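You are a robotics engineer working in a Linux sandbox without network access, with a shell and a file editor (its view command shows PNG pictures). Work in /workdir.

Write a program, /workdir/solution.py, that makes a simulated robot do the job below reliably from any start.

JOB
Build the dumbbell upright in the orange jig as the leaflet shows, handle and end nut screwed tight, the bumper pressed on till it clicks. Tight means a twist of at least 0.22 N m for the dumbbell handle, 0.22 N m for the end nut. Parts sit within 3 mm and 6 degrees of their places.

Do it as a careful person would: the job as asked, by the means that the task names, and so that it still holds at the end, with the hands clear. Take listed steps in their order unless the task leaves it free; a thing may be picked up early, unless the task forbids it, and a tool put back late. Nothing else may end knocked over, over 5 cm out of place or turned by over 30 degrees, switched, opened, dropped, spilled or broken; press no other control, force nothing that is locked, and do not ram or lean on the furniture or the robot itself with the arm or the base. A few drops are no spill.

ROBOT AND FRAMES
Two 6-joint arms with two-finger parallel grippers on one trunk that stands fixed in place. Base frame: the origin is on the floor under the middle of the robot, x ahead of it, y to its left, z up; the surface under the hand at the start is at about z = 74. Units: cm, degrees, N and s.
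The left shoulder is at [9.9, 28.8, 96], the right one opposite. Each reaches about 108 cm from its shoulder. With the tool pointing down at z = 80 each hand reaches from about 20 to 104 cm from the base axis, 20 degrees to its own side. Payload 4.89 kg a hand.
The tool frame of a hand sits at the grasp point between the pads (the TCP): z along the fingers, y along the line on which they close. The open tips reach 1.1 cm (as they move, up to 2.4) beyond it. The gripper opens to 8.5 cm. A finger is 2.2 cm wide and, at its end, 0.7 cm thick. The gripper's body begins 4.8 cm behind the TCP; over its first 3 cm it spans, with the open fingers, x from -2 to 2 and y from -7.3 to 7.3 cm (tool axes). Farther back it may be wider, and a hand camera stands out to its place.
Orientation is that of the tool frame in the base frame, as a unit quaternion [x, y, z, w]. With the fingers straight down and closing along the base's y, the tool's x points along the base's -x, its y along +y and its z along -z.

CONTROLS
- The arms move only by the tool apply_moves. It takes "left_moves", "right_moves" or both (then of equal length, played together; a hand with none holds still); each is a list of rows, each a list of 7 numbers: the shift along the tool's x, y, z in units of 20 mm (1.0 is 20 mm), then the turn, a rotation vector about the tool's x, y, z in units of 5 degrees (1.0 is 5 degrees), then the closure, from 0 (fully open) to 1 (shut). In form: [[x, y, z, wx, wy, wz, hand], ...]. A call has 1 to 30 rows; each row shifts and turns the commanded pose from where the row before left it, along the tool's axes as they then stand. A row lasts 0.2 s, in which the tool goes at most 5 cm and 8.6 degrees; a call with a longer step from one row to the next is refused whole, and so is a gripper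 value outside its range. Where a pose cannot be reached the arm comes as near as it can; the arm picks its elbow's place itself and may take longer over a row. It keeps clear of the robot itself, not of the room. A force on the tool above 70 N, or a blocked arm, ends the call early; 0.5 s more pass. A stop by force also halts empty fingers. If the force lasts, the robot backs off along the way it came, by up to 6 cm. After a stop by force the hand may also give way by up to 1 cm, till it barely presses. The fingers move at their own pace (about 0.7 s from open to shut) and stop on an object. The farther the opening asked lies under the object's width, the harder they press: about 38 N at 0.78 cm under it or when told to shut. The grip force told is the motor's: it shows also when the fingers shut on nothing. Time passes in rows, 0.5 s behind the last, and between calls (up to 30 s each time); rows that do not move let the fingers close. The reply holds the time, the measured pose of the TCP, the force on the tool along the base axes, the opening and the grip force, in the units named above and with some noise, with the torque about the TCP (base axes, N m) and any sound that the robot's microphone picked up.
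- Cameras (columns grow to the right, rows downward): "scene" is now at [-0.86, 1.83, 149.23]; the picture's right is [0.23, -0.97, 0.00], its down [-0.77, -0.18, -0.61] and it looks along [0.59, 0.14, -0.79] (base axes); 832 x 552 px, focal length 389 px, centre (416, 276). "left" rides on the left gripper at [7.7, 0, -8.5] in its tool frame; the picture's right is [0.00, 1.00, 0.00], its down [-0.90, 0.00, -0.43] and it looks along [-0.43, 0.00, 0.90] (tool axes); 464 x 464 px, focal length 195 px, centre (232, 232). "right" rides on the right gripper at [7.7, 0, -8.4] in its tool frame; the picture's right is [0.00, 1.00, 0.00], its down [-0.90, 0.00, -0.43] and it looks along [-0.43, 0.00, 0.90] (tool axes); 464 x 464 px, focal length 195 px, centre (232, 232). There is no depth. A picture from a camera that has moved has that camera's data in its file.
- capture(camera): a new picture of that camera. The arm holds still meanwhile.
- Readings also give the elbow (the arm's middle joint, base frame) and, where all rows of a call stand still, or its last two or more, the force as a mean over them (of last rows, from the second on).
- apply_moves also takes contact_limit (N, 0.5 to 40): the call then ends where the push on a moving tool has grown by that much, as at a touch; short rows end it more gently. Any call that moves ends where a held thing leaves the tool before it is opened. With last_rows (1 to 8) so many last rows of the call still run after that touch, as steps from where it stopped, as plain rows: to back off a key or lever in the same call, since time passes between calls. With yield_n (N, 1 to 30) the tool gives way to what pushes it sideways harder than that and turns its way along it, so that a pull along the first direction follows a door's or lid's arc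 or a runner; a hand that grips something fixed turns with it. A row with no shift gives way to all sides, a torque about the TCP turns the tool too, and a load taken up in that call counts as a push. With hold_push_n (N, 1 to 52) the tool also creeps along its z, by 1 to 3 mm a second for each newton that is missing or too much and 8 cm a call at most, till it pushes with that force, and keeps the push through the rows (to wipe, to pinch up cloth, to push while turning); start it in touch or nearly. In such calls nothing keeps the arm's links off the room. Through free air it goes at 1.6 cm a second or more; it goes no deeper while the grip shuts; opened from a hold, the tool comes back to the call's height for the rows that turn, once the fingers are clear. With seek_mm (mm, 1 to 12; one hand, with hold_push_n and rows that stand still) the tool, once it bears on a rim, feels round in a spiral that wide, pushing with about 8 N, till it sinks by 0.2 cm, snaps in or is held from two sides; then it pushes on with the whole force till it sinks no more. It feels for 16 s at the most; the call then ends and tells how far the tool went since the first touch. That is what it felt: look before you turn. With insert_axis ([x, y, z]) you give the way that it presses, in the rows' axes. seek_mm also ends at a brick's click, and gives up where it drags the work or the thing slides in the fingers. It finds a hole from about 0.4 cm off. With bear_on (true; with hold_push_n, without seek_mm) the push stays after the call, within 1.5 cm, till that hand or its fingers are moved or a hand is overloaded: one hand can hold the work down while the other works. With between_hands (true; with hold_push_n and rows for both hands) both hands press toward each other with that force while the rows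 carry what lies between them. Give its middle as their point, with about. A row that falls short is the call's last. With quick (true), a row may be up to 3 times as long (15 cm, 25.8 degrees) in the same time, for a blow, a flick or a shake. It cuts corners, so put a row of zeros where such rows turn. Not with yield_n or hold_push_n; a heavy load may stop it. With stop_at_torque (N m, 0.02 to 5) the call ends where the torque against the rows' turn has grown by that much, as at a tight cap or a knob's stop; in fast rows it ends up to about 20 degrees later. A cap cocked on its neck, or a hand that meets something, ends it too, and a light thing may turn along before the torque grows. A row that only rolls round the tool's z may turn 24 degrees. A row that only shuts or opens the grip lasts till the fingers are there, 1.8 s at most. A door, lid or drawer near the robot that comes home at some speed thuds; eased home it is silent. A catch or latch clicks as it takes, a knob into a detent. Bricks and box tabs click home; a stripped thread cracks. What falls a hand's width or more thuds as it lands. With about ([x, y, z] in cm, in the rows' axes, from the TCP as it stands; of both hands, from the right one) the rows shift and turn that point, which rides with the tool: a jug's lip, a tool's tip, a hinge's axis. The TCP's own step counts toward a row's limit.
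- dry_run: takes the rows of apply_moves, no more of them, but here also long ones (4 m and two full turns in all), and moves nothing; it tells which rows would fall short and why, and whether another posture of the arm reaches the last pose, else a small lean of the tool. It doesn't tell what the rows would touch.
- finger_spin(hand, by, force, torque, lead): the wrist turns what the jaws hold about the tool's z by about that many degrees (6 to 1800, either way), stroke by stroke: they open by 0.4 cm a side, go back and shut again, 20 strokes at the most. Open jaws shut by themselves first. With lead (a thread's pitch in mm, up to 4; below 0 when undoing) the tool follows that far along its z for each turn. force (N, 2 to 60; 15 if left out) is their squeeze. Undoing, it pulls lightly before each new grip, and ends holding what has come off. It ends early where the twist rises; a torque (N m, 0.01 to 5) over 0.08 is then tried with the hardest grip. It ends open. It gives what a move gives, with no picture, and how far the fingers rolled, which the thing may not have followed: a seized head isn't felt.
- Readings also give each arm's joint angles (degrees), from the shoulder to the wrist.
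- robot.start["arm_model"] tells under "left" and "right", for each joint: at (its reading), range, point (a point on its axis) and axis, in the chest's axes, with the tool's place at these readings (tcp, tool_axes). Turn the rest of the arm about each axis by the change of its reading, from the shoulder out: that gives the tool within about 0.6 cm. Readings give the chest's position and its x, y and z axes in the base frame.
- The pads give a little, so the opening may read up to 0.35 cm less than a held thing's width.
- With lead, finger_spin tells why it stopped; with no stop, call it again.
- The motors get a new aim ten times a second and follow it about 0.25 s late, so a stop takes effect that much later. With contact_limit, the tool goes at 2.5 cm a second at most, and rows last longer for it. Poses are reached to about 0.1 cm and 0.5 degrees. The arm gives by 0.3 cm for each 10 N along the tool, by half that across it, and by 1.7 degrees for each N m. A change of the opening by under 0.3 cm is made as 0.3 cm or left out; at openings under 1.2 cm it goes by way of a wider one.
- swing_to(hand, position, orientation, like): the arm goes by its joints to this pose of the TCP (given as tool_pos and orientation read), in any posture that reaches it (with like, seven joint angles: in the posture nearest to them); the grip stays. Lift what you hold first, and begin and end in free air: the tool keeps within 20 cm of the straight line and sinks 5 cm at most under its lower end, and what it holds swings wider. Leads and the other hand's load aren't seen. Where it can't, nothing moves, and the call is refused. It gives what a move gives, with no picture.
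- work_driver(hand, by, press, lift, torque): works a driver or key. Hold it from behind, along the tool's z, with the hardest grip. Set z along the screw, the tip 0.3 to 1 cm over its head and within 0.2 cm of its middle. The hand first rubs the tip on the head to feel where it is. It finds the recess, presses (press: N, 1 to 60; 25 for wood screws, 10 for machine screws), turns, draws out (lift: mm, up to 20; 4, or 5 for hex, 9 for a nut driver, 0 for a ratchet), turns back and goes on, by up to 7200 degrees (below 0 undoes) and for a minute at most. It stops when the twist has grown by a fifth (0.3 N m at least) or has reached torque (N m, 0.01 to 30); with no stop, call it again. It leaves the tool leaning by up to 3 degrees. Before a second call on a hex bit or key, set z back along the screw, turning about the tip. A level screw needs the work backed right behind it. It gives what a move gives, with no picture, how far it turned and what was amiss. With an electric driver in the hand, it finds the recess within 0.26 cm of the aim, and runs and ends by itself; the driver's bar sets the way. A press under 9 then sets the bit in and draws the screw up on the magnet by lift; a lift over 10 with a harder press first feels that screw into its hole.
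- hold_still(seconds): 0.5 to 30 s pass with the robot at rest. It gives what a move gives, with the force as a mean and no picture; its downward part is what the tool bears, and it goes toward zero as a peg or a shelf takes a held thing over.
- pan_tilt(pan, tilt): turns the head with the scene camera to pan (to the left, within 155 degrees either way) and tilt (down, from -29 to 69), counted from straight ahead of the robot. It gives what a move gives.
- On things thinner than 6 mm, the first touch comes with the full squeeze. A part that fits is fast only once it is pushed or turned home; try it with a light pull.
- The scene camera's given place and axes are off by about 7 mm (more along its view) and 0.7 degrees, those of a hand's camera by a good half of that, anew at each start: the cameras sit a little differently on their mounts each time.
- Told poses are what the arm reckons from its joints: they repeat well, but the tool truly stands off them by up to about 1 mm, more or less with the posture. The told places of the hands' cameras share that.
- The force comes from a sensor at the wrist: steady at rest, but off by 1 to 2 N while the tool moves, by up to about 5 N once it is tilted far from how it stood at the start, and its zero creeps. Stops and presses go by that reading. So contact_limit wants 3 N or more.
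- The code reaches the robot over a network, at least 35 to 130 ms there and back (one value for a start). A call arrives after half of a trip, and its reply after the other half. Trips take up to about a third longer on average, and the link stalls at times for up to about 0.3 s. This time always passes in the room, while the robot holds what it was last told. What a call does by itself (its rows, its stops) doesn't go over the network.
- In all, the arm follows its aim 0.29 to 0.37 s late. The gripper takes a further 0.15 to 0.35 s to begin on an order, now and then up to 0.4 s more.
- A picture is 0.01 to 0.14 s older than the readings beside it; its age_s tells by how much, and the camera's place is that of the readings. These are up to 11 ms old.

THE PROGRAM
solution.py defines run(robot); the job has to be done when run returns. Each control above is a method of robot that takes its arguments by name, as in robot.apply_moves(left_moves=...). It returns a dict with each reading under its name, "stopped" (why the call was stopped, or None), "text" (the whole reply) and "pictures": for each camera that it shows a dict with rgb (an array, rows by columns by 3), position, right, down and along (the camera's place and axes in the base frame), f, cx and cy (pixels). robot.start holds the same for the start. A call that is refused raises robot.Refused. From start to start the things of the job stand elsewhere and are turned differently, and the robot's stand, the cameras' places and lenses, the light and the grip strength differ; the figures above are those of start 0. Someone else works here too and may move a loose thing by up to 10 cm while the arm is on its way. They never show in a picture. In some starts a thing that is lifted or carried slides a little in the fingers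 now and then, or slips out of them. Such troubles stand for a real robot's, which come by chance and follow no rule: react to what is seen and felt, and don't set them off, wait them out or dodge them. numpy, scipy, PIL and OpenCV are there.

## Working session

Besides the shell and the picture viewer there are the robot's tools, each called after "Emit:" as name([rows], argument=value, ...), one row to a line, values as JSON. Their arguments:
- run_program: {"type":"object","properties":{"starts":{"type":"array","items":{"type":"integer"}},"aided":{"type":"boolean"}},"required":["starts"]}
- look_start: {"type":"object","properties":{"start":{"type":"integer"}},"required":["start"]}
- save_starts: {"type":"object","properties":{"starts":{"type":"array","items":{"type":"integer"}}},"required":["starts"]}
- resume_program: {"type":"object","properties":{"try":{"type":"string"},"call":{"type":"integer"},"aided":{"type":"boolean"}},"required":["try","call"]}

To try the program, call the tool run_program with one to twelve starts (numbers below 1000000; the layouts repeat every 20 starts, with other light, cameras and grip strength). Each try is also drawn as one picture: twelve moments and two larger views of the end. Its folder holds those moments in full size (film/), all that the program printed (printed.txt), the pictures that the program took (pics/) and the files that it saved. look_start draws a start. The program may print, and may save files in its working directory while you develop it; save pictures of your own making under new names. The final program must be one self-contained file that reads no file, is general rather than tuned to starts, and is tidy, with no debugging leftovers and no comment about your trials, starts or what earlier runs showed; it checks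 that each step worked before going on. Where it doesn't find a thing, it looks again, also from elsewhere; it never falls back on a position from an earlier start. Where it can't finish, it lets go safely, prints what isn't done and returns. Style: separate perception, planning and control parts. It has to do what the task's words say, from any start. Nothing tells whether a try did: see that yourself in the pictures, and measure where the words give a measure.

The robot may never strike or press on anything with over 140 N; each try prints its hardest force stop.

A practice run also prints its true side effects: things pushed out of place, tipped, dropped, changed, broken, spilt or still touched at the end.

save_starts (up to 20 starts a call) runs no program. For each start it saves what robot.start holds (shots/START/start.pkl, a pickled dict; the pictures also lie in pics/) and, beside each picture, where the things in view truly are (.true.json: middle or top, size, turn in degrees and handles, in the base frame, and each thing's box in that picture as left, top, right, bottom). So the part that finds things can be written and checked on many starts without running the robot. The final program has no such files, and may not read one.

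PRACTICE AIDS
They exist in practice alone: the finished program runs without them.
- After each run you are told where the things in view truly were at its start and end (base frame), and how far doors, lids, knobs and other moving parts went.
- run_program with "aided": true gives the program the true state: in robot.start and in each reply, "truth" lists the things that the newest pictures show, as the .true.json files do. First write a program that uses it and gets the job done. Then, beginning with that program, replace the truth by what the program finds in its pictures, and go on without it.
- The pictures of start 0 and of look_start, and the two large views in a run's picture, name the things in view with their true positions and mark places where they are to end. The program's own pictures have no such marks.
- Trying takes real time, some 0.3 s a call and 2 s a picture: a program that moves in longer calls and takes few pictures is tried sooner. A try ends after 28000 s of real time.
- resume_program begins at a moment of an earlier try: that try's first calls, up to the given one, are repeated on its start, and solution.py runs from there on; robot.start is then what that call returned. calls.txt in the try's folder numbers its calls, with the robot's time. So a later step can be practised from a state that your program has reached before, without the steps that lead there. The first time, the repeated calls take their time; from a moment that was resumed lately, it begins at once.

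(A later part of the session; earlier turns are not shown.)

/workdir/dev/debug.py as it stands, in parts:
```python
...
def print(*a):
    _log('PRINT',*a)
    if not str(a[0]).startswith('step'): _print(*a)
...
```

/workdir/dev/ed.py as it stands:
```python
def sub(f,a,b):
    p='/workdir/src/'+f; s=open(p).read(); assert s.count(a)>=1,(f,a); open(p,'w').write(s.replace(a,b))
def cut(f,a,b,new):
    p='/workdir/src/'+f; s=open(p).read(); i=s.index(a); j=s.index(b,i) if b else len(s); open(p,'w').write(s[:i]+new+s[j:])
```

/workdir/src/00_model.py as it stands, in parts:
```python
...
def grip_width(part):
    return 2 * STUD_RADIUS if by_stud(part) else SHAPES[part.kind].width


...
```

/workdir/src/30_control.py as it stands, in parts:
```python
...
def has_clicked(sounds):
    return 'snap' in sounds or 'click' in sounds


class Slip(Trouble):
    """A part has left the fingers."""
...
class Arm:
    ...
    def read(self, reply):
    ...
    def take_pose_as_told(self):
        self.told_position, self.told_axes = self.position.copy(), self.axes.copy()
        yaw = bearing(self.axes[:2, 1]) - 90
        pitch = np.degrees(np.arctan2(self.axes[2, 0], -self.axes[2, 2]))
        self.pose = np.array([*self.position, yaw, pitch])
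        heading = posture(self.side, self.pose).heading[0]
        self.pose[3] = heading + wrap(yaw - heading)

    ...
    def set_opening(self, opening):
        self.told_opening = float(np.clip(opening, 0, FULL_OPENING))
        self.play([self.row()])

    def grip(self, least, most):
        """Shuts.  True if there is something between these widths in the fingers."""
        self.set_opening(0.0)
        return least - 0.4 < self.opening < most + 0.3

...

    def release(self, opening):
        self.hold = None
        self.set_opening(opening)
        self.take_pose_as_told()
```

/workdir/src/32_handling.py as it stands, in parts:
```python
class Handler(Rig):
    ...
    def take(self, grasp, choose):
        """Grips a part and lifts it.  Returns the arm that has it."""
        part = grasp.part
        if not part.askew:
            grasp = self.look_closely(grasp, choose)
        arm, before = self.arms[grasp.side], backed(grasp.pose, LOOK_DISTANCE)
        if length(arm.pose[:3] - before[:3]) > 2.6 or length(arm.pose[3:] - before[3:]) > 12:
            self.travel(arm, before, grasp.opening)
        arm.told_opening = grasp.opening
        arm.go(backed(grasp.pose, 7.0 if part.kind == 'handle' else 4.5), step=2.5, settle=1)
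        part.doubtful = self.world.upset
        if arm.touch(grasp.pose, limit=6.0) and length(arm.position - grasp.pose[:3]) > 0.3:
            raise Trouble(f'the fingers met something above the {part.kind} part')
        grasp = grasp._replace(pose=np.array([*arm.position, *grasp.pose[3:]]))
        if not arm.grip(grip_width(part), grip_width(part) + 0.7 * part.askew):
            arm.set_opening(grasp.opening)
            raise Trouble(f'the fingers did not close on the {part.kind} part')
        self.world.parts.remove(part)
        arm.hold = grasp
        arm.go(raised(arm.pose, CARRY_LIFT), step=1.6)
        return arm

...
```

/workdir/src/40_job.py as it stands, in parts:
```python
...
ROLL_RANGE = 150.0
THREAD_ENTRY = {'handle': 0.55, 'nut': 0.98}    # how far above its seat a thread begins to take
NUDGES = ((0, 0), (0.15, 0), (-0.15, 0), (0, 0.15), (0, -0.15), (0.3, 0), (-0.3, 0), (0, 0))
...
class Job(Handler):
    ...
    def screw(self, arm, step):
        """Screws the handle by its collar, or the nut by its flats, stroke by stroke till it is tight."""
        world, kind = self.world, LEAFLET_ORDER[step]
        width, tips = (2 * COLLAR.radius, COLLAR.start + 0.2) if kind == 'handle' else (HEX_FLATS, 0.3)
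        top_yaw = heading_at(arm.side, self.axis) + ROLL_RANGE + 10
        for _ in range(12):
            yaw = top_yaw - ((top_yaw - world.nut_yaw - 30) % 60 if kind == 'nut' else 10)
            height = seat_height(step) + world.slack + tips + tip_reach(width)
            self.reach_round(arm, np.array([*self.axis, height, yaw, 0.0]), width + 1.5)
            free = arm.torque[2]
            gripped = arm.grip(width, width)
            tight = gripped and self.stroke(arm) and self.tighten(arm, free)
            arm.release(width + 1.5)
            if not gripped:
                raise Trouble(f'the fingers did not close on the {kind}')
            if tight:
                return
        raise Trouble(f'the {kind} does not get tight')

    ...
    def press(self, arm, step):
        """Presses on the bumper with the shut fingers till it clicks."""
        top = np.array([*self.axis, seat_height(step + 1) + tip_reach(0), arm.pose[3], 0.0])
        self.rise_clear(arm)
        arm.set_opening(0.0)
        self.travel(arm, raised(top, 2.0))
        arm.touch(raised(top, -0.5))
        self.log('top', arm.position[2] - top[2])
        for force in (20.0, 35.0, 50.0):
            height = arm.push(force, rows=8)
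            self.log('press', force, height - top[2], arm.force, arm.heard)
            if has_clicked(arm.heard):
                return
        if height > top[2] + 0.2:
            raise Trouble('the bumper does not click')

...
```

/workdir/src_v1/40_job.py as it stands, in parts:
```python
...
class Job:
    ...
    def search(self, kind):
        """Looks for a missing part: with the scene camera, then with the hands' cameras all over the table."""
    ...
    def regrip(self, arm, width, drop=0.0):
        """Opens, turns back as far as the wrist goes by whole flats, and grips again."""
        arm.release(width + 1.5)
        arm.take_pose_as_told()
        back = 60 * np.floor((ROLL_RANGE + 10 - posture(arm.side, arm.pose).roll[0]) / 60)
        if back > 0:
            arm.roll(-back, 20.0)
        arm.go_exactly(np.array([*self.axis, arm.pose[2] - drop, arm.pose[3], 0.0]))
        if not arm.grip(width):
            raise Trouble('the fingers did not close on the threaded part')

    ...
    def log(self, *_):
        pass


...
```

```bash
cd /workdir && for s in 23 25; do echo == $s; grep -v "view\|advance\|  took\|take \|fasten\|  parts" runs/021_start$s/log.txt | cut -c1-150 | awk '!(/looks|not as it was/ && c++>2)' | head -90; done
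```

```text
== 23
   0.0 c0 find_work_place
   6.6 c5 calibrate
  54.7 c38   cal [67.76  3.79] 90.43 [(array([-0.05,  0.03, -0.46, -0.44,  0.35,  0.26]), array([0.  , 0.  , 0.03])), (array([-0.18, -0.27, -0.35, -0.
  74.9 c47 touch head (0, 0) 1.21 1.30 [ 0.4 -0.7 -1.8] [0.11 0.07 0.02]
  82.6 c48   ! left stopped in row 5 (left hand): it sank and bears again, or is held from two sides [] [67.65  3.76 79.62] 1.16
  83.7 c49 seek [-0.19  0.08  0.1 ] [-0.5 -0.1 -2.4]
  95.2 c54 stack [-0.06  0.02]
 116.8 c66 touch green (0, 0) 0.06 5.90 [-0.3 -0.1  0.7] [ 0.04 -0.03  0.02]
 127.5 c71 stack [0.01 0.02]
 148.5 c83 touch yellow (0, 0) 0.04 4.90 [ 0.4 -0.9  0.3] [0.12 0.11 0.02]
 159.5 c88 stack [0.1  0.01]
 176.5 c98 touch blue (0, 0) 3.66 3.78 [ 0.1  0.6 -2. ] [-0.1   0.   -0.01]
 181.8 c101 touch blue (0.15, 0) 0.10 3.78 [-0.2  1.1 -1.6] [-0.15 -0.03  0.01]
 192.2 c106 stack [ 0.05 -0.06]
 212.8 c118 touch red (0, 0) 0.03 2.55 [ 0.2 -0.5 -1.5] [0.08 0.   0.04]
 215.3 c120 set_right handle [ 66.91 -23.24]
 235.6 c131 set_down right
 249.0 c137   put [ 62.02 -18.88]
 256.8 c140 stack [ 0.05 -0.01]
 274.4 c148 touch handle (0, 0) 0.55 1.18 [ 0.8 -1.3 -2.7] [0.05 0.1  0.03]
 285.5 c150 stroke 289.74 False 0.41 95.82 [ 1.7 -0.3  0.5] 1.16
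 287.6 c151 pull True -0.01 [ 1.9 -0.1 -4.2]
 307.4 c158 stroke 300.40 False 0.26 94.45 [ 1.5 -1.1  3.2] 3.84
 330.1 c164 stroke 300.09 False 0.12 94.28 [ 0.7 -0.5  3.9] 3.88
 345.1 c169 stroke 192.16 True 0.02 94.17 [ 0.7 -0.3  1.2] 3.88
 347.8 c171 twists [0.11 0.43]
 357.9 c176 stack [ 0.03 -0.03]
 379.7 c188 touch red (0, 0) 0.00 5.80 [-0.5 -0.2 -1.7] [ 0.02 -0.04  0.04]
 384.2 c192 stack [ 0.03 -0.04]
 404.5 c203 touch blue (0, 0) 0.04 4.43 [ 0.2  0.4 -1.4] [-0.02  0.06  0.01]
 414.6 c208 stack [ 0.09 -0.08]
 437.1 c221 touch yellow (0, 0) -0.01 3.20 [ 0.1 -0.1  1.3] [0.04 0.02 0.03]
 447.0 c226 stack [ 0.08 -0.01]
 468.0 c237 touch green (0, 0) -0.02 2.08 [-0.4  0.4  1.2] [-0.04 -0.05  0.03]
 474.7 c241 stack [-0.01  0.03]
 499.0 c255 touch nut (0, 0) 1.01 1.08 [ 0.2  0.1 -1.7] [-0.01 -0.05  0.01]
 510.9 c257 stroke 290.42 False 0.84 100.73 [0.1 1.  0.3] 4.00
 512.8 c258 pull True 0.00 [-1.  -0.5 -4.1]
 534.4 c265 stroke 300.28 False 0.69 100.67 [-0.7 -0.2  2.8] 4.00
 554.4 c272 stroke 299.74 False 0.55 100.58 [-0.6  0.2  2.4] 4.00
 573.2 c278 stroke 300.12 False 0.40 100.40 [-0.8  2.1  4.5] 4.00
 595.0 c286 stroke 299.94 False 0.26 100.18 [-0.9  0.6  4.3] 4.00
 620.6 c294 stroke 300.28 False 0.11 100.07 [-0.6 -0.5  2.8] 4.00
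 641.3 c302 stroke 300.00 False 0.00 99.89 [-0.7  0.2  4.7] 4.00
 654.6 c308 stroke 74.90 True 0.00 99.86 [ 0.3 -1.6  0.7] 4.00
 657.0 c310 twists [0.28 0.46]
 667.1 c315 stack [-0.03 -0.06]
 678.7 c322 PRINT step 12: the fingers did not close on the bumper part
 681.1 c324 survey
 688.5 c328 stack [-0.02 -0.04]
 699.8 c335 PRINT step 12: the fingers did not close on the bumper part
 702.2 c337 survey
 709.5 c341 stack [-0.03 -0.05]
 721.5 c348 PRINT step 12: the fingers did not close on the bumper part
 724.0 c350 survey
 731.4 c354 stack [0.02 0.  ]
 743.3 c361 PRINT step 12: the fingers did not close on the bumper part
 745.7 c363 survey
 753.3 c367 stack [-0.02 -0.05]
 765.0 c374 PRINT step 12: the fingers did not close on the bumper part
 767.4 c376 survey
 774.7 c380 stack [-0.01 -0.04]
 786.1 c387 PRINT step 12: the fingers did not close on the bumper part
 788.6 c389 survey
 796.0 c393 stack [ 0.05 -0.05]
 807.2 c400 PRINT step 12: the fingers did not close on the bumper part
 809.7 c402 survey
 817.3 c406 stack [-0.   -0.02]
 829.1 c413 PRINT step 12: the fingers did not close on the bumper part
 831.6 c415 survey
 839.0 c419 stack [ 0.05 -0.03]
 850.8 c426 PRINT step 12: the fingers did not close on the bumper part
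 853.3 c428 survey
 860.9 c432 stack [-0.01 -0.02]
 872.7 c439 PRINT step 12: the fingers did not close on the bumper part
 875.2 c441 survey
 882.4 c445 stack [-0.04 -0.05]
 893.8 c452 PRINT step 12: the fingers did not close on the bumper part
 893.8 c452 PRINT stopped: step 12 could not be done
 899.6 c455 PRINT not done: bumper
== 25
   0.0 c0 find_work_place
   6.9 c5 calibrate
  52.9 c38   cal [57.82 13.88] 90.30 [(array([-0.1 ,  0.14,  0.1 ,  0.2 ,  0.33,  0.27]), array([ 0.  ,  0.  , -0.02])), (array([ 0.33, -0.2 ,  0.19, 
  76.8 c50 touch head (0, 0) 1.13 1.30 [-0.4  0.2 -2.3] [-0.01 -0.07  0.01]
  83.6 c51   ! left stopped in row 5 (left hand): it sank and bears again, or is held from two sides [] [57.72 13.72 79.66] 1.16
  84.7 c52 seek [-0.17 -0.09  0.11] [-0.2 -0.1 -2.1]
  89.5 c56 stack [-0.02 -0.06]
 111.6 c69 touch green (0, 0) 0.07 5.90 [-0.2 -0.2  1.1] [-0.03 -0.05  0.02]
 115.8 c73 stack [ 0.11 -0.05]
 135.0 c84 touch yellow (0, 0) 0.05 4.90 [0.3 0.4 0.2] [-0.07 -0.01  0.02]
 139.3 c88 stack [ 0.13 -0.07]
 156.5 c96 touch blue (0, 0) 0.04 3.78 [-0.4 -0.2 -1.2] [ 0.04 -0.06  0.02]
 160.5 c100 stack [ 0.15 -0.04]
 181.0 c112 touch red (0, 0) 0.02 2.55 [-0.2 -0.1 -1. ] [-0.01 -0.02  0.01]
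 195.2 c121 set_down left
 209.0 c127   put [57.58 -6.77]
 209.0 c127 set_right handle [67.1  -1.46]
 226.5 c136 set_down right
 237.8 c142   put [70.08 -6.77]
 246.0 c145 stack [ 0.06 -0.  ]
 262.7 c153 touch handle (0, 0) 0.59 1.18 [-0.3 -0.8 -2.9] [-0.08 -0.1   0.02]
 274.4 c155 stroke 289.67 False 0.41 95.81 [-0.1 -0.2 -2.4] 1.16
 276.2 c156 pull True 0.01 [-1.2  0.2 -4.9]
 297.1 c163 stroke 300.31 False 0.26 94.42 [ 0.1 -0.3  2.9] 3.88
 316.8 c169 stroke 300.05 False 0.12 94.30 [-1.6 -0.7  3.3] 3.88
 331.7 c175 stroke 192.56 True 0.02 94.16 [-1.6 -0.9  0.8] 3.88
 334.2 c177 twists [0.15 0.44]
 339.7 c181 stack [ 0.02 -0.06]
 358.8 c191 touch red (0, 0) -0.02 5.80 [-1.3 -0.7 -1. ] [ 0.09 -0.05  0.03]
 362.9 c195 stack [ 0.08 -0.02]
 366.1 c198 PRINT step 8: there is no room to grip the blue part
 366.1 c198 survey
 380.6 c206 set_down left
 388.0 c211   put [45.08 18.23]
 394.7 c214 stack [0.03 0.08]
 414.1 c225 touch blue (0, 0) 0.04 4.43 [-0.1 -1.2 -1.5] [0.07 0.02 0.02]
 423.6 c230 stack [0.1 0.1]
 441.8 c241 touch yellow (0, 0) 3.02 3.20 [-1.4 -1.1 -1.5] [ 0.06 -0.01 -0.01]
 447.7 c245 touch yellow (0.15, 0) -0.02 3.20 [-0.4 -2.1  1.2] [ 0.   -0.08  0.01]
 452.2 c249 stack [-0.    0.03]
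 471.4 c260 touch green (0, 0) -0.03 2.08 [-0.5 -0.2  1.6] [ 0.03 -0.06  0.01]
 482.4 c265 stack [ 0.07 -0.06]
 503.0 c278 touch nut (0, 0) 1.00 1.08 [ 0.2 -0.5 -1.6] [0.11 0.09 0.04]
 512.7 c280 stroke 290.19 False 0.84 100.72 [-0.1 -0.4  0.8] 4.00
 514.6 c281 pull True 0.00 [-1.5 -0.6 -4.3]
 536.0 c288 stroke 300.45 False 0.69 100.66 [-0.2 -1.   4.7] 4.00
 558.3 c295 stroke 300.06 False 0.55 100.47 [0.3 0.6 5.4] 4.00
 578.8 c301 stroke 299.42 False 0.40 100.27 [-0.9  0.9  5.3] 4.00
 598.2 c307 stroke 300.01 False 0.26 100.06 [-0.8  1.5  4.9] 4.00
 622.3 c315 stroke 300.44 False 0.11 100.06 [0.  0.5 2.9] 4.00
 642.5 c321 stroke 299.49 False 0.00 99.98 [ 0.1 -1.4  4. ] 4.00
 654.6 c326 stroke 75.14 True 0.00 99.90 [ 0.8 -0.3 -0.2] 4.00
 657.1 c328 twists [0.19 0.48]
 662.4 c332 stack [-0.08  0.1 ]
 671.7 c338 PRINT step 12: the fingers did not close on the bumper part
 674.0 c340 survey
 682.3 c344 stack [-0.05  0.07]
 691.6 c350 PRINT step 12: the fingers did not close on the bumper part
 693.9 c352 survey
 702.2 c356 stack [-0.11  0.1 ]
 711.7 c362 PRINT step 12: the fingers did not close on the bumper part
 714.1 c364 survey
 722.4 c368 stack [-0.08  0.11]
 732.0 c374 PRINT step 12: the fingers did not close on the bumper part
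 734.4 c376 survey
 742.6 c380 stack [-0.09  0.07]
 752.2 c386 PRINT step 12: the fingers did not close on the bumper part
 754.5 c388 survey
 762.7 c392 stack [-0.05  0.1 ]
 772.5 c398 PRINT step 12: the fingers did not close on the bumper part
 774.8 c400 survey
 783.0 c404 stack [-0.07  0.06]
 792.5 c410 PRINT step 12: the fingers did not close on the bumper part
 794.9 c412 survey
 803.1 c416 stack [-0.08  0.06]
 812.9 c422 PRINT step 12: the fingers did not close on the bumper part
 815.2 c424 survey
 823.4 c428 stack [-0.1   0.08]
 833.0 c434 PRINT step 12: the fingers did not close on the bumper part
 835.3 c436 survey
 843.7 c440 stack [-0.04  0.06]
 853.4 c446 PRINT step 12: the fingers did not close on the bumper part
 855.8 c448 survey
 864.2 c452 stack [-0.07  0.09]
 873.3 c458 PRINT step 12: the fingers did not close on the bumper part
 873.3 c458 PRINT stopped: step 12 could not be done
 879.7 c461 PRINT not done: bumper
```

```bash
cd /workdir && sed -n '318,324p' runs/021_start23/calls.txt | cut -c1-260; grep -A12 "c315 stack" runs/021_start23/log.txt | cut -c1-200; grep "took" runs/019_start23/log.txt | tail -2; ls runs/021_start23 | grep -v pkl
```

```text
318 671.0 s capture
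319 672.4 s apply_moves
320 675.2 s apply_moves
321 677.3 s apply_moves
322 678.7 s apply_moves
323 679.6 s apply_moves
324 681.1 s apply_moves
 667.1 c315 stack [-0.03 -0.06]
 667.1 c315 take bumper [56.48  7.07] left [ 56.48   7.07  76.49 -22.07   0.  ] 5.00 2.77
 670.9 c318   view 43
 678.7 c322 PRINT step 12: the fingers did not close on the bumper part
 681.1 c324 survey
 684.5 c326   view 44
 684.5 c326   parts bum[56.4  7.4]
 684.5 c326 advance 11
 688.5 c328   view 45
 688.5 c328 stack [-0.02 -0.04]
 688.5 c328 take bumper [56.4   7.37] left [ 56.4    7.37  76.49 -21.83   0.  ] 5.00 2.94
 692.4 c331   view 46
 699.8 c335 PRINT step 12: the fingers did not close on the bumper part
 518.6 c268   took [ 69.39 -16.55] 0.88 [ 69.39 -16.63  76.54  93.92   0.  ] 6.36 4.00
 756.2 c374   took [56.4  7.3] 1.00 [ 56.47   7.29  76.72 -21.9    0.  ] 2.96 2.92
calls.txt
film
film.png
log.txt
pics
printed.txt
solution.py
```

```bash
cd /workdir && cat > /tmp/e3.py <<'EOF'
from ed import *
cut('30_control.py',"    def grip(self","    def release",'''    def grip(self, width, more=0.0, soft=False):
        """Shuts, on a soft thing only a little.  True if something of this width, or up to `more`, is in the fingers."""
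        self.set_opening(width - 0.9 if soft else 0.0)
        return self.has(width) and self.opening < width + more + 0.3

    def has(self, width):
        return self.opening > max(width - 0.8, self.told_opening + 0.15)

    def check_hold(self):
        if self.hold and (not self.has(grip_width(self.hold.part)) or 'left the tool' in (self.stopped or '')):
            kind, self.hold = self.hold.part.kind, None
            self.take_pose_as_told()
            raise Slip(kind, self.position[:2])

''')
sub('32_handling.py',"arm.grip(grip_width(part), grip_width(part) + 0.7 * part.askew)","arm.grip(grip_width(part), 0.7 * part.askew, soft=part.kind == 'bumper')")
sub('40_job.py',"arm.grip(width, width)","arm.grip(width)")
sub('40_job.py',"{'handle': 0.55, 'nut': 0.98}","{'handle': 0.53, 'nut': 1.05}")
sub('40_job.py','''        """Presses on the bumper with the shut fingers till it clicks."""
''','''        """Presses on the bumper with the shut fingers till it clicks."""
        if has_clicked(arm.heard):
            return
''')
EOF
dev/py /tmp/e3.py; python build.py dev/debug.py; cat > dev/sum.py <<'EOF'
import sys,glob,re
for d in sorted(glob.glob('/workdir/runs/'+sys.argv[1]+'*')):
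    L=open(d+'/log.txt').read().split('\n'); print('==',d[-12:],L[-2][:7])
    for l in L:
        m=re.search(r'touch (\w+) \((.*?)\) (\S+) (\S+)',l)
        if m:
            k,n,h,rim=m.groups(); h=float(h)
            exp={'handle':0.56,'nut':1.0,'bumper':0.5}.get(k,0.03)
            if abs(h-exp)>0.15 or n!='0, 0' or k=='bumper': print(' ',l[7:].split('[')[0])
        elif re.search(r'PRINT|  ! |push|press|top |seek|stack None|pull False|examine|found|twists .{22}',l) and 'sank and bears' not in l: print(' ',l[7:150].replace('stopped in row','row').replace(' hand)',')'))
EOF
```

```text
(no output)
```

Emit:
run_program(starts=[40,41,42,44,46,47,48,49])

```text
start 40: the program ran to its end; ended at 927 s after 438 calls; force stops 0; side effects: none; picture: runs/022_start40/film.png
truly, at the start (base frame, cm): studded head middle [62.7, 31.7, 77.8], turned 178.0 degrees; green weight disc middle [91.4, -11.0, 74.5], turned 171.0 degrees; yellow weight disc middle [70.6, 38.7, 74.5], turned 90.0 degrees; blue weight disc middle [44.5, 18.1, 74.6], turned 34.0 degrees; red weight disc middle [45.3, 28.1, 74.7], turned -100.0 degrees; red weight disc middle [53.3, 40.7, 74.7], turned 162.0 degrees; blue weight disc middle [75.7, 9.4, 74.6], turned -131.0 degrees; yellow weight disc middle [54.8, 21.1, 74.5], turned 140.0 degrees; green weight disc middle [74.6, -18.5, 74.5], turned -112.0 degrees; dumbbell handle middle [48.0, -13.0, 75.9], turned -124.0 degrees; end nut middle [77.8, 19.2, 75.2], turned 140.0 degrees; end bumper middle [48.9, 9.1, 74.6], turned 69.0 degrees; leaflet middle [88.4, 46.3, 87.3], turned -95.0 degrees
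truly, at the end (base frame, cm): green weight disc middle [67.8, 18.7, 96.9], turned -168.0 degrees; yellow weight disc middle [67.9, 18.8, 77.9], turned 67.0 degrees; blue weight disc middle [67.7, 18.8, 94.7], turned 40.0 degrees; red weight disc middle [67.8, 18.8, 93.4], turned -108.0 degrees; red weight disc middle [67.8, 18.8, 80.4], turned 134.0 degrees; blue weight disc middle [67.8, 18.8, 79.1], turned 157.0 degrees; yellow weight disc middle [67.8, 18.8, 95.8], turned 139.0 degrees; green weight disc middle [67.9, 18.8, 76.9], turned -170.0 degrees; dumbbell handle middle [67.8, 18.8, 89.8], turned -136.0 degrees; end nut middle [60.3, 0.0, 76.0], turned -80.0 degrees; end bumper middle [48.9, 9.1, 74.6], turned 69.0 degrees
stopped: step 11 could not be done
not done: nut, bumper

start 41: the program ran to its end; ended at 715 s after 337 calls; force stops 0; side effects: none; picture: runs/022_start41/film.png
truly, at the start (base frame, cm): studded head middle [64.9, 22.5, 77.8], turned 130.0 degrees; green weight disc middle [55.2, 13.1, 74.5], turned 78.0 degrees; yellow weight disc middle [53.7, 25.8, 74.5], turned 62.0 degrees; blue weight disc middle [50.7, -24.0, 74.6], turned 30.0 degrees; red weight disc middle [55.3, 45.1, 74.7], turned 105.0 degrees; red weight disc middle [43.5, 21.9, 74.7], turned -2.0 degrees; blue weight disc middle [48.9, -4.2, 74.6], turned -178.0 degrees; yellow weight disc middle [64.7, 33.0, 74.5], turned 66.0 degrees; green weight disc middle [67.2, -24.5, 74.5], turned 3.0 degrees; dumbbell handle middle [70.6, 15.0, 75.9], turned -119.0 degrees; end nut middle [53.7, 5.3, 75.2], turned -66.0 degrees; end bumper middle [63.8, -1.6, 74.6], turned 116.0 degrees; leaflet middle [90.9, 34.9, 87.3], turned -90.0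 degrees
truly, at the end (base frame, cm): studded head middle [62.8, 13.8, 78.4], turned 146.0 degrees; green weight disc middle [62.9, 13.8, 76.9], turned 76.0 degrees; yellow weight disc middle [62.8, 13.9, 95.8], turned 49.0 degrees; blue weight disc middle [62.9, 13.9, 79.1], turned 55.0 degrees; red weight disc middle [62.8, 13.8, 80.4], turned 67.0 degrees; red weight disc middle [62.8, 13.8, 93.4], turned -78.0 degrees; blue weight disc middle [62.8, 13.9, 94.7], turned 124.0 degrees; yellow weight disc middle [62.9, 13.8, 77.9], turned 38.0 degrees; green weight disc middle [62.8, 13.9, 96.9], turned -28.0 degrees; dumbbell handle middle [62.8, 13.8, 89.8], turned -90.0 degrees; end nut middle [62.8, 13.8, 98.6], turned 12.0 degrees; end bumper middle [62.8, 13.8, 99.8], turned 76.0 degrees
stopped: a pose is out of reach
the dumbbell is built

start 42: the program ran to its end; ended at 792 s after 407 calls; force stops 0; side effects: none; picture: runs/022_start42/film.png
truly, at the start (base frame, cm): studded head middle [54.5, 26.0, 77.8], turned 159.0 degrees; green weight disc middle [47.8, -2.1, 74.5], turned -110.0 degrees; yellow weight disc middle [66.4, 10.3, 74.5], turned -158.0 degrees; blue weight disc middle [50.5, -10.8, 74.6], turned 21.0 degrees; red weight disc middle [56.7, 37.4, 74.7], turned 164.0 degrees; red weight disc middle [70.0, 31.2, 74.7], turned 37.0 degrees; blue weight disc middle [65.2, -2.8, 74.6], turned -65.0 degrees; yellow weight disc middle [36.4, 29.1, 74.5], turned -165.0 degrees; green weight disc middle [61.6, -15.2, 74.5], turned -79.0 degrees; dumbbell handle middle [86.2, -15.8, 75.9], turned -154.0 degrees; end nut middle [39.3, 11.3, 75.2], turned -165.0 degrees; end bumper middle [70.0, -28.0, 74.6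], turned 60.0 degrees; leaflet middle [85.7, 23.8, 87.3], turned -90.0 degrees
truly, at the end (base frame, cm): studded head middle [57.8, 3.8, 78.4], turned 147.0 degrees; green weight disc middle [57.8, 3.8, 96.9], turned -114.0 degrees; yellow weight disc middle [57.8, 3.9, 95.8], turned -171.0 degrees; blue weight disc middle [57.8, 3.8, 79.1], turned 28.0 degrees; red weight disc middle [57.9, 3.8, 80.4], turned 125.0 degrees; red weight disc middle [57.9, 3.9, 93.4], turned 7.0 degrees; blue weight disc middle [57.9, 3.9, 94.7], turned -67.0 degrees; yellow weight disc middle [57.8, 3.8, 77.9], turned 166.0 degrees; green weight disc middle [57.8, 3.8, 76.9], turned -70.0 degrees; dumbbell handle middle [57.8, 3.8, 89.8], turned -103.0 degrees; end nut middle [57.8, 3.8, 98.6], turned -110.0 degrees; end bumper middle [57.8, 3.8, 99.8], turned 90.0 degrees
the dumbbell is built

start 44: the program ran to its end; ended at 682 s after 333 calls; force stops 0; side effects: none; picture: runs/022_start44/film.png
truly, at the start (base frame, cm): studded head middle [69.5, 17.8, 77.8], turned -83.0 degrees; green weight disc middle [67.5, -1.5, 74.5], turned -65.0 degrees; yellow weight disc middle [68.2, 28.3, 74.5], turned 85.0 degrees; blue weight disc middle [54.6, -26.4, 74.6], turned 6.0 degrees; red weight disc middle [53.8, 53.0, 74.7], turned -28.0 degrees; red weight disc middle [44.1, 29.9, 74.7], turned 1.0 degrees; blue weight disc middle [44.7, 7.7, 74.6], turned 170.0 degrees; yellow weight disc middle [54.6, 40.9, 74.5], turned -9.0 degrees; green weight disc middle [53.0, 2.5, 74.5], turned -177.0 degrees; dumbbell handle middle [44.7, -10.3, 75.9], turned -128.0 degrees; end nut middle [51.5, 17.5, 75.2], turned -64.0 degrees; end bumper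 middle [64.8, -17.4, 74.6], turned 144.0 degrees; leaflet middle [85.9, 25.3, 87.3], turned -92.0 degrees
truly, at the end (base frame, cm): studded head middle [57.8, 13.8, 78.4], turned -93.0 degrees; green weight disc middle [57.8, 13.8, 76.9], turned -53.0 degrees; yellow weight disc middle [57.9, 13.8, 95.8], turned 68.0 degrees; blue weight disc middle [57.9, 13.8, 79.1], turned 39.0 degrees; red weight disc middle [57.9, 13.8, 80.4], turned -75.0 degrees; red weight disc middle [57.8, 13.8, 93.4], turned -17.0 degrees; blue weight disc middle [57.8, 13.7, 94.7], turned 180.0 degrees; yellow weight disc middle [57.9, 13.8, 77.9], turned -42.0 degrees; green weight disc middle [57.9, 13.8, 96.9], turned -173.0 degrees; dumbbell handle middle [57.8, 13.8, 89.8], turned -155.0 degrees; end nut middle [57.8, 13.8, 98.6], turned -46.0 degrees; end bumper middle [57.8, 13.8, 99.8], turned 172.0 degrees
the dumbbell is built

start 46: the program ran to its end; ended at 713 s after 347 calls; force stops 0; side effects: none; picture: runs/022_start46/film.png
truly, at the start (base frame, cm): studded head middle [64.0, 2.9, 77.8], turned 146.0 degrees; green weight disc middle [42.1, 1.7, 74.5], turned -133.0 degrees; yellow weight disc middle [69.2, 42.1, 74.5], turned -41.0 degrees; blue weight disc middle [64.5, -7.4, 74.6], turned -102.0 degrees; red weight disc middle [60.9, 31.6, 74.7], turned 144.0 degrees; red weight disc middle [70.3, 22.8, 74.7], turned 108.0 degrees; blue weight disc middle [89.1, -9.7, 74.6], turned 158.0 degrees; yellow weight disc middle [58.9, 13.5, 74.5], turned -156.0 degrees; green weight disc middle [79.2, 6.4, 74.5], turned 38.0 degrees; dumbbell handle middle [76.5, -13.3, 75.9], turned 88.0 degrees; end nut middle [54.9, -1.0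, 75.2], turned -120.0 degrees; end bumper middle [75.7, 14.4, 74.6], turned -144.0 degrees; leaflet middle [97.2, 21.4, 87.3], turned -91.0 degrees; balm tin middle [63.8, -67.0, 75.1], turned -82.0 degrees
truly, at the end (base frame, cm): green weight disc middle [67.8, 8.8, 96.9], turned 156.0 degrees; yellow weight disc middle [67.8, 8.9, 77.9], turned -75.0 degrees; blue weight disc middle [67.8, 8.8, 94.7], turned -157.0 degrees; red weight disc middle [67.8, 8.9, 80.4], turned 120.0 degrees; red weight disc middle [67.8, 8.8, 93.4], turned 90.0 degrees; blue weight disc middle [67.8, 8.9, 79.1], turned -178.0 degrees; yellow weight disc middle [67.8, 8.8, 95.8], turned -163.0 degrees; green weight disc middle [67.8, 8.9, 76.9], turned 39.0 degrees; dumbbell handle middle [67.8, 8.8, 89.8], turned -96.0 degrees; end nut middle [67.8, 8.8, 98.6], turned -57.0 degrees; end bumper middle [67.8, 8.8, 99.8], turned -150.0 degrees
the dumbbell is built

start 47: the program ran to its end; ended at 718 s after 346 calls; force stops 0; side effects: none; picture: runs/022_start47/film.png
truly, at the start (base frame, cm): studded head middle [78.7, 15.9, 77.8], turned -19.0 degrees; green weight disc middle [57.4, -20.9, 74.5], turned -111.0 degrees; yellow weight disc middle [53.7, 31.6, 74.5], turned -34.0 degrees; blue weight disc middle [54.9, -5.3, 74.6], turned 45.0 degrees; red weight disc middle [64.2, 45.0, 74.7], turned -8.0 degrees; red weight disc middle [65.3, 30.3, 74.7], turned -121.0 degrees; blue weight disc middle [71.8, -0.7, 74.6], turned -67.0 degrees; yellow weight disc middle [74.6, 23.9, 74.5], turned 158.0 degrees; green weight disc middle [91.8, -5.5, 74.5], turned 143.0 degrees; dumbbell handle middle [55.1, 12.0, 75.9], turned 95.0 degrees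; end nut middle [87.2, 6.2, 75.2], turned 36.0 degrees; end bumper middle [79.5, 8.7, 74.6], turned -98.0 degrees; leaflet middle [95.7, 33.8, 87.3], turned -90.0 degrees
truly, at the end (base frame, cm): yellow weight disc middle [67.9, 13.7, 77.9], turned -51.0 degrees; blue weight disc middle [67.8, 13.7, 79.1], turned 71.0 degrees; red weight disc middle [67.8, 13.7, 80.4], turned -41.0 degrees; red weight disc middle [67.8, 13.7, 93.4], turned -137.0 degrees; blue weight disc middle [67.8, 13.8, 94.7], turned -137.0 degrees; yellow weight disc middle [67.8, 13.7, 95.8], turned 148.0 degrees; green weight disc middle [67.8, 13.7, 96.9], turned 80.0 degrees; dumbbell handle middle [67.8, 13.8, 89.8], turned -112.0 degrees; end nut middle [67.8, 13.8, 98.6], turned 85.0 degrees; end bumper middle [67.8, 13.8, 99.8], turned -94.0 degrees
the dumbbell is built

start 48: the program ran to its end; ended at 796 s after 396 calls; force stops 0; side effects: none; picture: runs/022_start48/film.png
truly, at the start (base frame, cm): studded head middle [76.3, 51.8, 77.8], turned -62.0 degrees; green weight disc middle [52.6, -19.1, 74.5], turned 78.0 degrees; yellow weight disc middle [71.0, 41.2, 74.5], turned 16.0 degrees; blue weight disc middle [50.1, -3.3, 74.6], turned 82.0 degrees; red weight disc middle [63.3, 30.2, 74.7], turned -84.0 degrees; red weight disc middle [75.5, 23.1, 74.7], turned 66.0 degrees; blue weight disc middle [77.6, 12.5, 74.6], turned -48.0 degrees; yellow weight disc middle [50.6, 40.9, 74.5], turned -162.0 degrees; green weight disc middle [80.5, 2.8, 74.5], turned 91.0 degrees; dumbbell handle middle [56.7, -13.6, 75.9], turned -130.0 degrees; end nut middle [59.5, 3.3, 75.2], turned -27.0 degrees; end bumper middle [57.7, 12.7, 74.6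], turned 156.0 degrees; leaflet middle [91.3, 39.4, 87.3], turned -89.0 degrees
truly, at the end (base frame, cm): green weight disc middle [62.8, 18.9, 96.9], turned 112.0 degrees; yellow weight disc middle [62.7, 18.8, 95.8], turned -6.0 degrees; blue weight disc middle [62.8, 18.8, 79.1], turned 50.0 degrees; red weight disc middle [62.7, 18.8, 93.4], turned -64.0 degrees; red weight disc middle [62.8, 18.8, 80.4], turned 64.0 degrees; blue weight disc middle [62.7, 18.8, 94.7], turned -122.0 degrees; yellow weight disc middle [62.8, 18.8, 77.9], turned 169.0 degrees; green weight disc middle [62.8, 18.8, 76.9], turned 96.0 degrees; dumbbell handle middle [62.8, 18.8, 89.8], turned -141.0 degrees; end nut middle [62.8, 18.8, 98.6], turned 13.0 degrees; end bumper middle [62.8, 18.8, 99.8], turned 172.0 degrees
the dumbbell is built

start 49: the program ran to its end; ended at 676 s after 338 calls; force stops 0; side effects: none; picture: runs/022_start49/film.png
truly, at the start (base frame, cm): studded head middle [36.4, 3.5, 77.8], turned 118.0 degrees; green weight disc middle [40.7, -19.3, 74.5], turned 74.0 degrees; yellow weight disc middle [47.2, 9.9, 74.5], turned -178.0 degrees; blue weight disc middle [50.8, -18.0, 74.6], turned -144.0 degrees; red weight disc middle [64.1, 5.3, 74.7], turned 130.0 degrees; red weight disc middle [62.7, 23.8, 74.7], turned -111.0 degrees; blue weight disc middle [62.3, -29.0, 74.6], turned 14.0 degrees; yellow weight disc middle [50.6, 27.9, 74.5], turned -21.0 degrees; green weight disc middle [48.5, -1.4, 74.5], turned -166.0 degrees; dumbbell handle middle [54.0, -31.2, 75.9], turned 9.0 degrees; end nut middle [83.6, -12.6, 75.2], turned -140.0 degrees; end bumper middle [64.5, -19.1, 74.6], turned -162.0 degrees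; leaflet middle [81.0, 20.8, 87.3], turned -90.0 degrees; balm tin middle [53.8, -77.0, 75.1], turned -82.0 degrees; sports tape roll middle [42.8, -77.0, 75.2], turned 90.0 degrees
truly, at the end (base frame, cm): studded head middle [57.8, -1.2, 78.4], turned 147.0 degrees; green weight disc middle [57.8, -1.2, 76.9], turned 80.0 degrees; yellow weight disc middle [57.8, -1.1, 95.8], turned 169.0 degrees; blue weight disc middle [57.8, -1.2, 79.1], turned -133.0 degrees; red weight disc middle [57.8, -1.1, 93.4], turned -180.0 degrees; red weight disc middle [57.8, -1.2, 80.4], turned -138.0 degrees; blue weight disc middle [57.8, -1.2, 94.7], turned 36.0 degrees; yellow weight disc middle [57.7, -1.1, 77.9], turned -52.0 degrees; green weight disc middle [57.8, -1.2, 96.9], turned -165.0 degrees; dumbbell handle middle [57.8, -1.2, 89.8], turned -124.0 degrees; end nut middle [57.8, -1.2, 98.6], turned -59.0 degrees; end bumper middle [57.8, -1.2, 99.8], turned -146.0 degrees
the dumbbell is built
```

```bash
cd /workdir && python dev/sum.py 022
```

```text
== /022_start40  926.6 
  c90 PRINT step 4: the fingers did not close on the blue part
  c109 touch blue (0, 0) 3.61 3.78 
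  c112 touch blue (0.15, 0) 0.05 3.78 
  c283   ! left row 3 (left): the held thing left the tool [] [61.27  0.14 81.18] 2.95
  c283 PRINT step 11: the nut part slipped out of the fingers
  c285 examine nut [61.24  0.21]
  c290 PRINT step 11: the nut part is not as it was seen
  c292 examine nut [61.01  0.1 ]
  c297 PRINT step 11: the nut part is not as it was seen
  c299 examine nut [60.41  0.11]
  c304 PRINT step 11: the nut part is not as it was seen
  c306 examine nut [60.56  0.07]
  c311 PRINT step 11: the nut part is not as it was seen
  c313 examine nut [60.77  0.04]
  c318 PRINT step 11: the nut part is not as it was seen
  c320 examine nut [60.84  0.12]
  c325 PRINT step 11: the nut part is not as it was seen
  c327 examine nut [61.89  1.42]
  c332 PRINT step 11: the nut part is not as it was seen
  c334 examine nut [60.47  0.08]
  c353 pull False 0.63 [ 0.4  0.7 -2.3]
  c359 touch nut (0.15, 0) 1.13 1.15 
  c362 pull False 0.65 [ 0.1 -0.3 -2.3]
  c368 touch nut (-0.15, 0) 1.12 1.15 
  c371 pull False 0.64 [ 0.3  0.5 -2.8]
  c377 touch nut (0, 0.15) 1.13 1.15 
  c380 pull False 0.65 [ 0.4  0.5 -2.5]
  c386 touch nut (0, -0.15) 1.16 1.15 
  c389 pull False 0.72 [ 0.1  0.2 -2.3]
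  c395 touch nut (0.3, 0) 1.10 1.16 
  c398 pull False 0.67 [ 0.1 -0.2 -2.7]
  c404 touch nut (-0.3, 0) 1.11 1.16 
  c407 pull False 0.70 [ 0.3  0.4 -2.9]
  c414 pull False 0.66 [ 0.4  0.  -2.4]
  c415 PRINT step 11: the nut part does not go on
  c425 examine nut [60.27 -1.11]
  c430 PRINT step 11: the nut part is not as it was seen
  c432 examine nut [59.76 -1.06]
  c437 PRINT step 11: the nut part is not as it was seen
  c437 PRINT stopped: step 11 could not be done
  c438 PRINT not done: nut, bumper
== /022_start41  715.2 
  c92 touch blue (0, 0) 3.47 3.78 
  c96 touch blue (0.15, 0) -0.07 3.78 
  c208 touch blue (0, 0) 4.35 4.43 
  c211 touch blue (0.15, 0) 0.06 4.43 
  c332 touch bumper (0, 0) 0.60 0.70 
  c333   ! right  ['heard: snap'] [ 62.88  13.84 101.71] 3.24
  c334 push 12.00 101.71 [-2.8 -0.5  0.3] heard: snap
  c336 PRINT stopped: a pose is out of reach
  c337 PRINT the dumbbell is built
== /022_start42  792.0 
  c94 touch blue (0, 0) 3.62 3.78 
  c99 touch blue (0.15, 0) 3.62 3.78 
  c103 touch blue (-0.15, 0) 3.67 3.78 
  c108 touch blue (0, 0.15) 2.82 3.78 
  c112 touch blue (0, -0.15) 3.62 3.78 
  c117 touch blue (0.3, 0) 3.95 3.78 
  c122 touch blue (-0.3, 0) 3.58 3.95 
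  c126 touch blue (0, 0) 3.11 3.95 
  c127 PRINT step 4: the blue part does not go on
  c260   ! right row 4 (right): the held thing left the tool [] [56.23 -9.73 92.59] 0.00
  c260 PRINT step 8: the blue part slipped out of the fingers
  c262 examine blue [ 54.98 -10.08]
  c376 examine bumper [ 68.41 -28.23]
  c392 touch bumper (0, 0) 0.19 0.70 
  c394 push 12.00 101.82 [-0.8  0.2  6.9] 
  c396 push 25.00 101.49 [ 0.1  0.3 12.5] 
  c401 top 0.13
  c402   ! right  ['heard: snap'] [ 57.88   3.8  102.74] 0.00
  c403 press 20.00 -0.00 [1.7 1.4 9. ] heard: snap
  c407 PRINT the dumbbell is built
== /022_start44  681.8 
  c316 touch bumper (0, 0) 0.21 0.70 
  c318 push 12.00 101.79 [ 0.7 -0.6  7.4] 
  c320 push 25.00 101.50 [ 0.  -1.8 11.7] 
  c325 top 0.13
  c327 press 20.00 0.09 [ 0.5 -0.9 10.5] 
  c328   ! right  ['heard: snap'] [ 57.74  13.82 102.74] 0.00
  c329 press 35.00 -0.00 [-0.6 -1.7 18.8] heard: snap
  c333 PRINT the dumbbell is built
== /022_start46  712.5 
  c49 touch head (0, 0) 1.13 1.30 
  c51 seek [-0.17 -0.26  0.07] [-0.1 -0.2 -2.5]
  c338 touch bumper (0, 0) 0.15 0.70 
  c340 push 12.00 101.77 [0.5 0.1 6.4] 
  c341   ! left  ['heard: snap'] [ 67.81   8.8  101.59] 3.28
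  c342 push 25.00 101.59 [-1.5  1.3 12.4] heard: snap
  c347 PRINT the dumbbell is built
== /022_start47  717.9 
  c47 touch head (0, 0) 1.13 1.30 
  c49 seek [-0.06  0.04  0.09] [-0.1  0.3 -2.5]
  c105 touch blue (0, 0) 3.65 3.78 
  c110 touch blue (0.15, 0) 0.39 3.78 
  c232 touch yellow (0, 0) 1.78 3.20 
  c236 touch yellow (0.15, 0) -0.02 3.20 
  c337 touch bumper (0, 0) 0.45 0.70 
  c339 push 12.00 101.81 [-0.9  1.8  6.5] 
  c340   ! left  ['heard: snap'] [ 67.81  13.67 101.63] 3.25
  c341 push 25.00 101.63 [-1.5  1.5 12. ] heard: snap
  c346 PRINT the dumbbell is built
== /022_start48  795.7 
  c64 touch green (0, 0) 5.80 5.90 
  c67 touch green (0.15, 0) 5.70 5.90 
  c72 touch green (-0.15, 0) 5.85 5.90 
  c77 touch green (0, 0.15) 0.06 5.90 
  c111 touch blue (0, 0) 3.76 3.78 
  c116 touch blue (0.15, 0) 3.74 3.78 
  c119 touch blue (-0.15, 0) 3.71 3.78 
  c124 touch blue (0, 0.15) 0.04 3.78 
  c141 touch red (0, 0) 2.53 2.55 
  c146 touch red (0.15, 0) 2.49 2.55 
  c151 touch red (-0.15, 0) 2.55 2.55 
  c154 touch red (0, 0.15) 0.08 2.55 
  c236 touch red (0, 0) 5.72 5.80 
  c240 touch red (0.15, 0) 5.68 5.80 
  c245 touch red (-0.15, 0) 0.03 5.80 
  c260 touch blue (0, 0) 4.47 4.43 
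  c263 touch blue (0.15, 0) 0.20 4.47 
  c279 touch yellow (0, 0) 3.00 3.20 
  c283 touch yellow (0.15, 0) 0.00 3.20 
  c297 touch green (0, 0) 2.01 2.08 
  c302 touch green (0.15, 0) -0.05 2.08 
  c389 touch bumper (0, 0) 0.42 0.70 
  c390   ! left  ['heard: snap'] [ 62.79  18.7  101.65] 3.27
  c391 push 12.00 101.65 [-0.6  1.4  7.5] heard: snap
  c396 PRINT the dumbbell is built
== /022_start49  675.9 
  c78 touch yellow (0, 0) 4.59 4.90 
  c81 touch yellow (0.15, 0) 0.03 4.90 
  c166 twists [0.15 0.31 0.2  0.41 0.44]
  c213 touch yellow (0, 0) 3.06 3.20 
  c218 touch yellow (0.15, 0) 2.96 3.20 
  c223 touch yellow (-0.15, 0) 3.16 3.20 
  c226 touch yellow (0, 0.15) -0.13 3.20 
  c323 touch bumper (0, 0) 0.49 0.70 
  c325 push 12.00 101.76 [-0.5  1.6  6.8] 
  c327 push 25.00 101.47 [-0.8  1.5 11. ] 
  c332 top 0.10
  c333   ! right  ['heard: snap'] [ 57.9   -1.27 102.69] 0.00
  c334 press 20.00 -0.05 [-0.1 -0.7  9.1] heard: snap
  c338 PRINT the dumbbell is built
```

```bash
cd /workdir && grep -h "  cal\|stack\|touch\|took" runs/022_start42/log.txt | cut -c8-210 | sed -n '1p;9,24p'; echo; grep -h "  cal\|stack\|touch\|took" runs/022_start48/log.txt | cut -c8-210 | sed -n '1p;4,50p' | grep -v took; grep -h "  cal" runs/022*/log.txt | cut -c36-250 | sed 's/array//g'
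```

```text
c38   cal [57.81  3.77] 90.65 [(array([-0.16, -0.21, -0.8 , -0.35, -0.27,  0.5 ]), array([0.  , 0.  , 0.01])), (array([-0.35, -0.02, -0.12,  0.01,  0.04, -0.48]), array([ 0.04, -0.02, -0.02]))]
c76 touch yellow (0, 0) 0.10 4.90 [-0.5 -0.2 -0.9] [-0.01 -0.07 -0.01]
c81 stack [ 0.01 -0.12]
c87   took [ 50.48 -10.81] 1.00 [ 50.53 -10.84  76.11 -38.7    0.  ] 4.12 5.45
c94 touch blue (0, 0) 3.62 3.78 [-0.5  0.2 -1.8] [-0.04 -0.05  0.01]
c99 touch blue (0.15, 0) 3.62 3.78 [-0.3  0.1 -2.3] [-0.01 -0.03  0.01]
c103 touch blue (-0.15, 0) 3.67 3.78 [-0.7  0.4 -2.1] [-0.05 -0.11  0.02]
c108 touch blue (0, 0.15) 2.82 3.78 [-0.5 -0.5 -2.2] [ 0.02 -0.05  0.02]
c112 touch blue (0, -0.15) 3.62 3.78 [ 1.5  0.3 -1.9] [0.04 0.03 0.  ]
c117 touch blue (0.3, 0) 3.95 3.78 [ 0.1  0.1 -1.3] [-0.01  0.02  0.02]
c122 touch blue (-0.3, 0) 3.58 3.95 [ 0.  -0.7 -2. ] [0.08 0.   0.02]
c126 touch blue (0, 0) 3.11 3.95 [ 3.   0.  -1.8] [ 0.   -0.01  0.04]
c139 stack [-0.1  -0.15]
c145   took [ 49.04 -12.89] 0.99 [ 49.06 -12.84  76.14 -40.82   0.  ] 5.23 5.40
c152 touch blue (0, 0) 0.05 3.78 [ 0.2 -0.3 -1.3] [0.03 0.05 0.01]
c156 stack [-0.01 -0.18]
c162   took [56.7  37.37] 1.00 [56.7  37.32 76.   10.04  0.  ] 5.86 5.88

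c38   cal [62.75 18.78] 90.92 [(array([-0.74, -0.25, -0.4 , -0.1 , -0.21,  0.64]), array([0.  , 0.  , 0.05])), (array([-0.16, -0.35,  0.04,  0.46, -0.27,  0.82]), array([-0.03,  0.06,  0.06]))]
c54 stack [ 0.02 -0.2 ]
c64 touch green (0, 0) 5.80 5.90 [ 0.  -0.2 -1.6] [ 0.01  0.01 -0.02]
c67 touch green (0.15, 0) 5.70 5.90 [ 0.6  0.3 -2.3] [ 0.    0.04 -0.04]
c72 touch green (-0.15, 0) 5.85 5.90 [ 0.2 -0.3 -1.9] [ 0.03  0.03 -0.02]
c77 touch green (0, 0.15) 0.06 5.90 [ 0.4 -0.5  0.5] [ 0.06 -0.02 -0.02]
c81 stack [ 0.03 -0.22]
c94 touch yellow (0, 0) 0.02 4.90 [ 0.1  0.3 -1.9] [0.02 0.   0.01]
c99 stack [ 0.08 -0.28]
c111 touch blue (0, 0) 3.76 3.78 [-0.3  0.  -0.7] [ 0.01 -0.06  0.02]
c116 touch blue (0.15, 0) 3.74 3.78 [-0.8 -0.1 -1.4] [-0.02 -0.13  0.02]
c119 touch blue (-0.15, 0) 3.71 3.78 [-0.1  0.5 -1.7] [-0.08 -0.02  0.02]
c124 touch blue (0, 0.15) 0.04 3.78 [-0.9  0.1 -1.4] [-0.03 -0.13  0.01]
c129 stack [ 0.03 -0.23]
c141 touch red (0, 0) 2.53 2.55 [-0.4  0.7 -3. ] [-0.03 -0.01 -0.03]
c146 touch red (0.15, 0) 2.49 2.55 [ 0.  -0.2 -3.9] [0.02 0.01 0.  ]
c151 touch red (-0.15, 0) 2.55 2.55 [ 0.1 -0.2 -3.2] [ 0.02  0.02 -0.01]
c154 touch red (0, 0.15) 0.08 2.55 [ 0.4 -0.3 -2.6] [ 0.    0.   -0.01]
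c183 stack [ 0.14 -0.01]
c194 touch handle (0, 0) 0.71 1.18 [-0.6 -1.2 -2.2] [-0.02  0.01 -0.02]
c223 stack [-0.09 -0.13]
c236 touch red (0, 0) 5.72 5.80 [-0.2  0.  -3.4] [-0.02 -0.03 -0.03]
c240 touch red (0.15, 0) 5.68 5.80 [ 1.1 -0.2 -2.8] [ 0.05  0.   -0.04]
c245 touch red (-0.15, 0) 0.03 5.80 [ 0.9  1.2 -1.8] [ 0.06 -0.02  0.  ]
c250 stack [-0.14 -0.21]
c260 touch blue (0, 0) 4.47 4.43 [ 0.3 -0.4 -1.2] [0.06 0.06 0.  ]
c263 touch blue (0.15, 0) 0.20 4.47 [ 1.6  0.7 -2.3] [0.   0.01 0.01]
c268 stack [-0.08 -0.19]
c279 touch yellow (0, 0) 3.00 3.20 [ 0.8  1.2 -2.8] [ 0.04  0.08 -0.02]
c283 touch yellow (0.15, 0) 0.00 3.20 [ 2.   0.9 -0.7] [ 0.06  0.03 -0.01]
c287 stack [-0.1  -0.23]
c297 touch green (0, 0) 2.01 2.08 [ 0.6  0.8 -1.3] [ 0.04  0.07 -0.03]
c302 touch green (0.15, 0) -0.05 2.08 [2. 1. 1.] [ 0.01 -0.06 -0.01]
c307 stack [-0.05  0.11]
c318 touch nut (0, 0) 1.01 1.08 [ 0.5 -0.8 -2.5] [ 0.05 -0.04  0.  ]
c378 stack [ 0.   -0.16]
2 [(([-0.2 ,  0.41,  0.38, -0.26,  0.45, -0.15]), ([ 0.  ,  0.  , -0.04])), (([-0.1 , -0.1 , -1.05, -0.07,  0.61, -0.44]), ([ 0.05, -0.03, -0.06]))]
7 [(([-0.2 ,  0.25,  0.34,  0.48, -0.23,  0.06]), ([0.  , 0.  , 0.01])), (([ 0.21, -0.06,  0.55, -0.16,  0.12, -0.11]), ([0.02, 0.03, 0.06]))]
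5 [(([-0.16, -0.21, -0.8 , -0.35, -0.27,  0.5 ]), ([0.  , 0.  , 0.01])), (([-0.35, -0.02, -0.12,  0.01,  0.04, -0.48]), ([ 0.04, -0.02, -0.02]))]
9 [(([-0.27, -0.31, -0.12,  0.2 ,  0.01,  0.55]), ([0.  , 0.  , 0.07])), (([-0.02, -0.26,  0.25,  0.02,  0.  ,  0.24]), ([ 0.07, -0.02, -0.07]))]
3 [(([-0.  , -0.02, -0.16, -0.01,  0.08, -0.36]), ([ 0.  ,  0.  , -0.09])), (([-0.17,  0.13, -0.18, -0.02,  0.  ,  0.54]), ([ 0.  , -0.01,  0.02]))]
5 [(([-0.15,  0.32, -0.36,  0.4 ,  0.18,  1.  ]), ([ 0.  ,  0.  , -0.03])), (([ 0.32, -0.13, -0.45, -0.16,  0.03,  0.25]), ([ 0.03, -0.08, -0.02]))]
2 [(([-0.74, -0.25, -0.4 , -0.1 , -0.21,  0.64]), ([0.  , 0.  , 0.05])), (([-0.16, -0.35,  0.04,  0.46, -0.27,  0.82]), ([-0.03,  0.06,  0.06]))]
3 [(([-0.05, -0.27,  0.08,  0.09, -0.07, -0.11]), ([ 0.  ,  0.  , -0.02])), (([-0.45, -0.47,  0.66, -0.01, -0.5 ,  1.04]), ([ 0.04,  0.  , -0.04]))]
```

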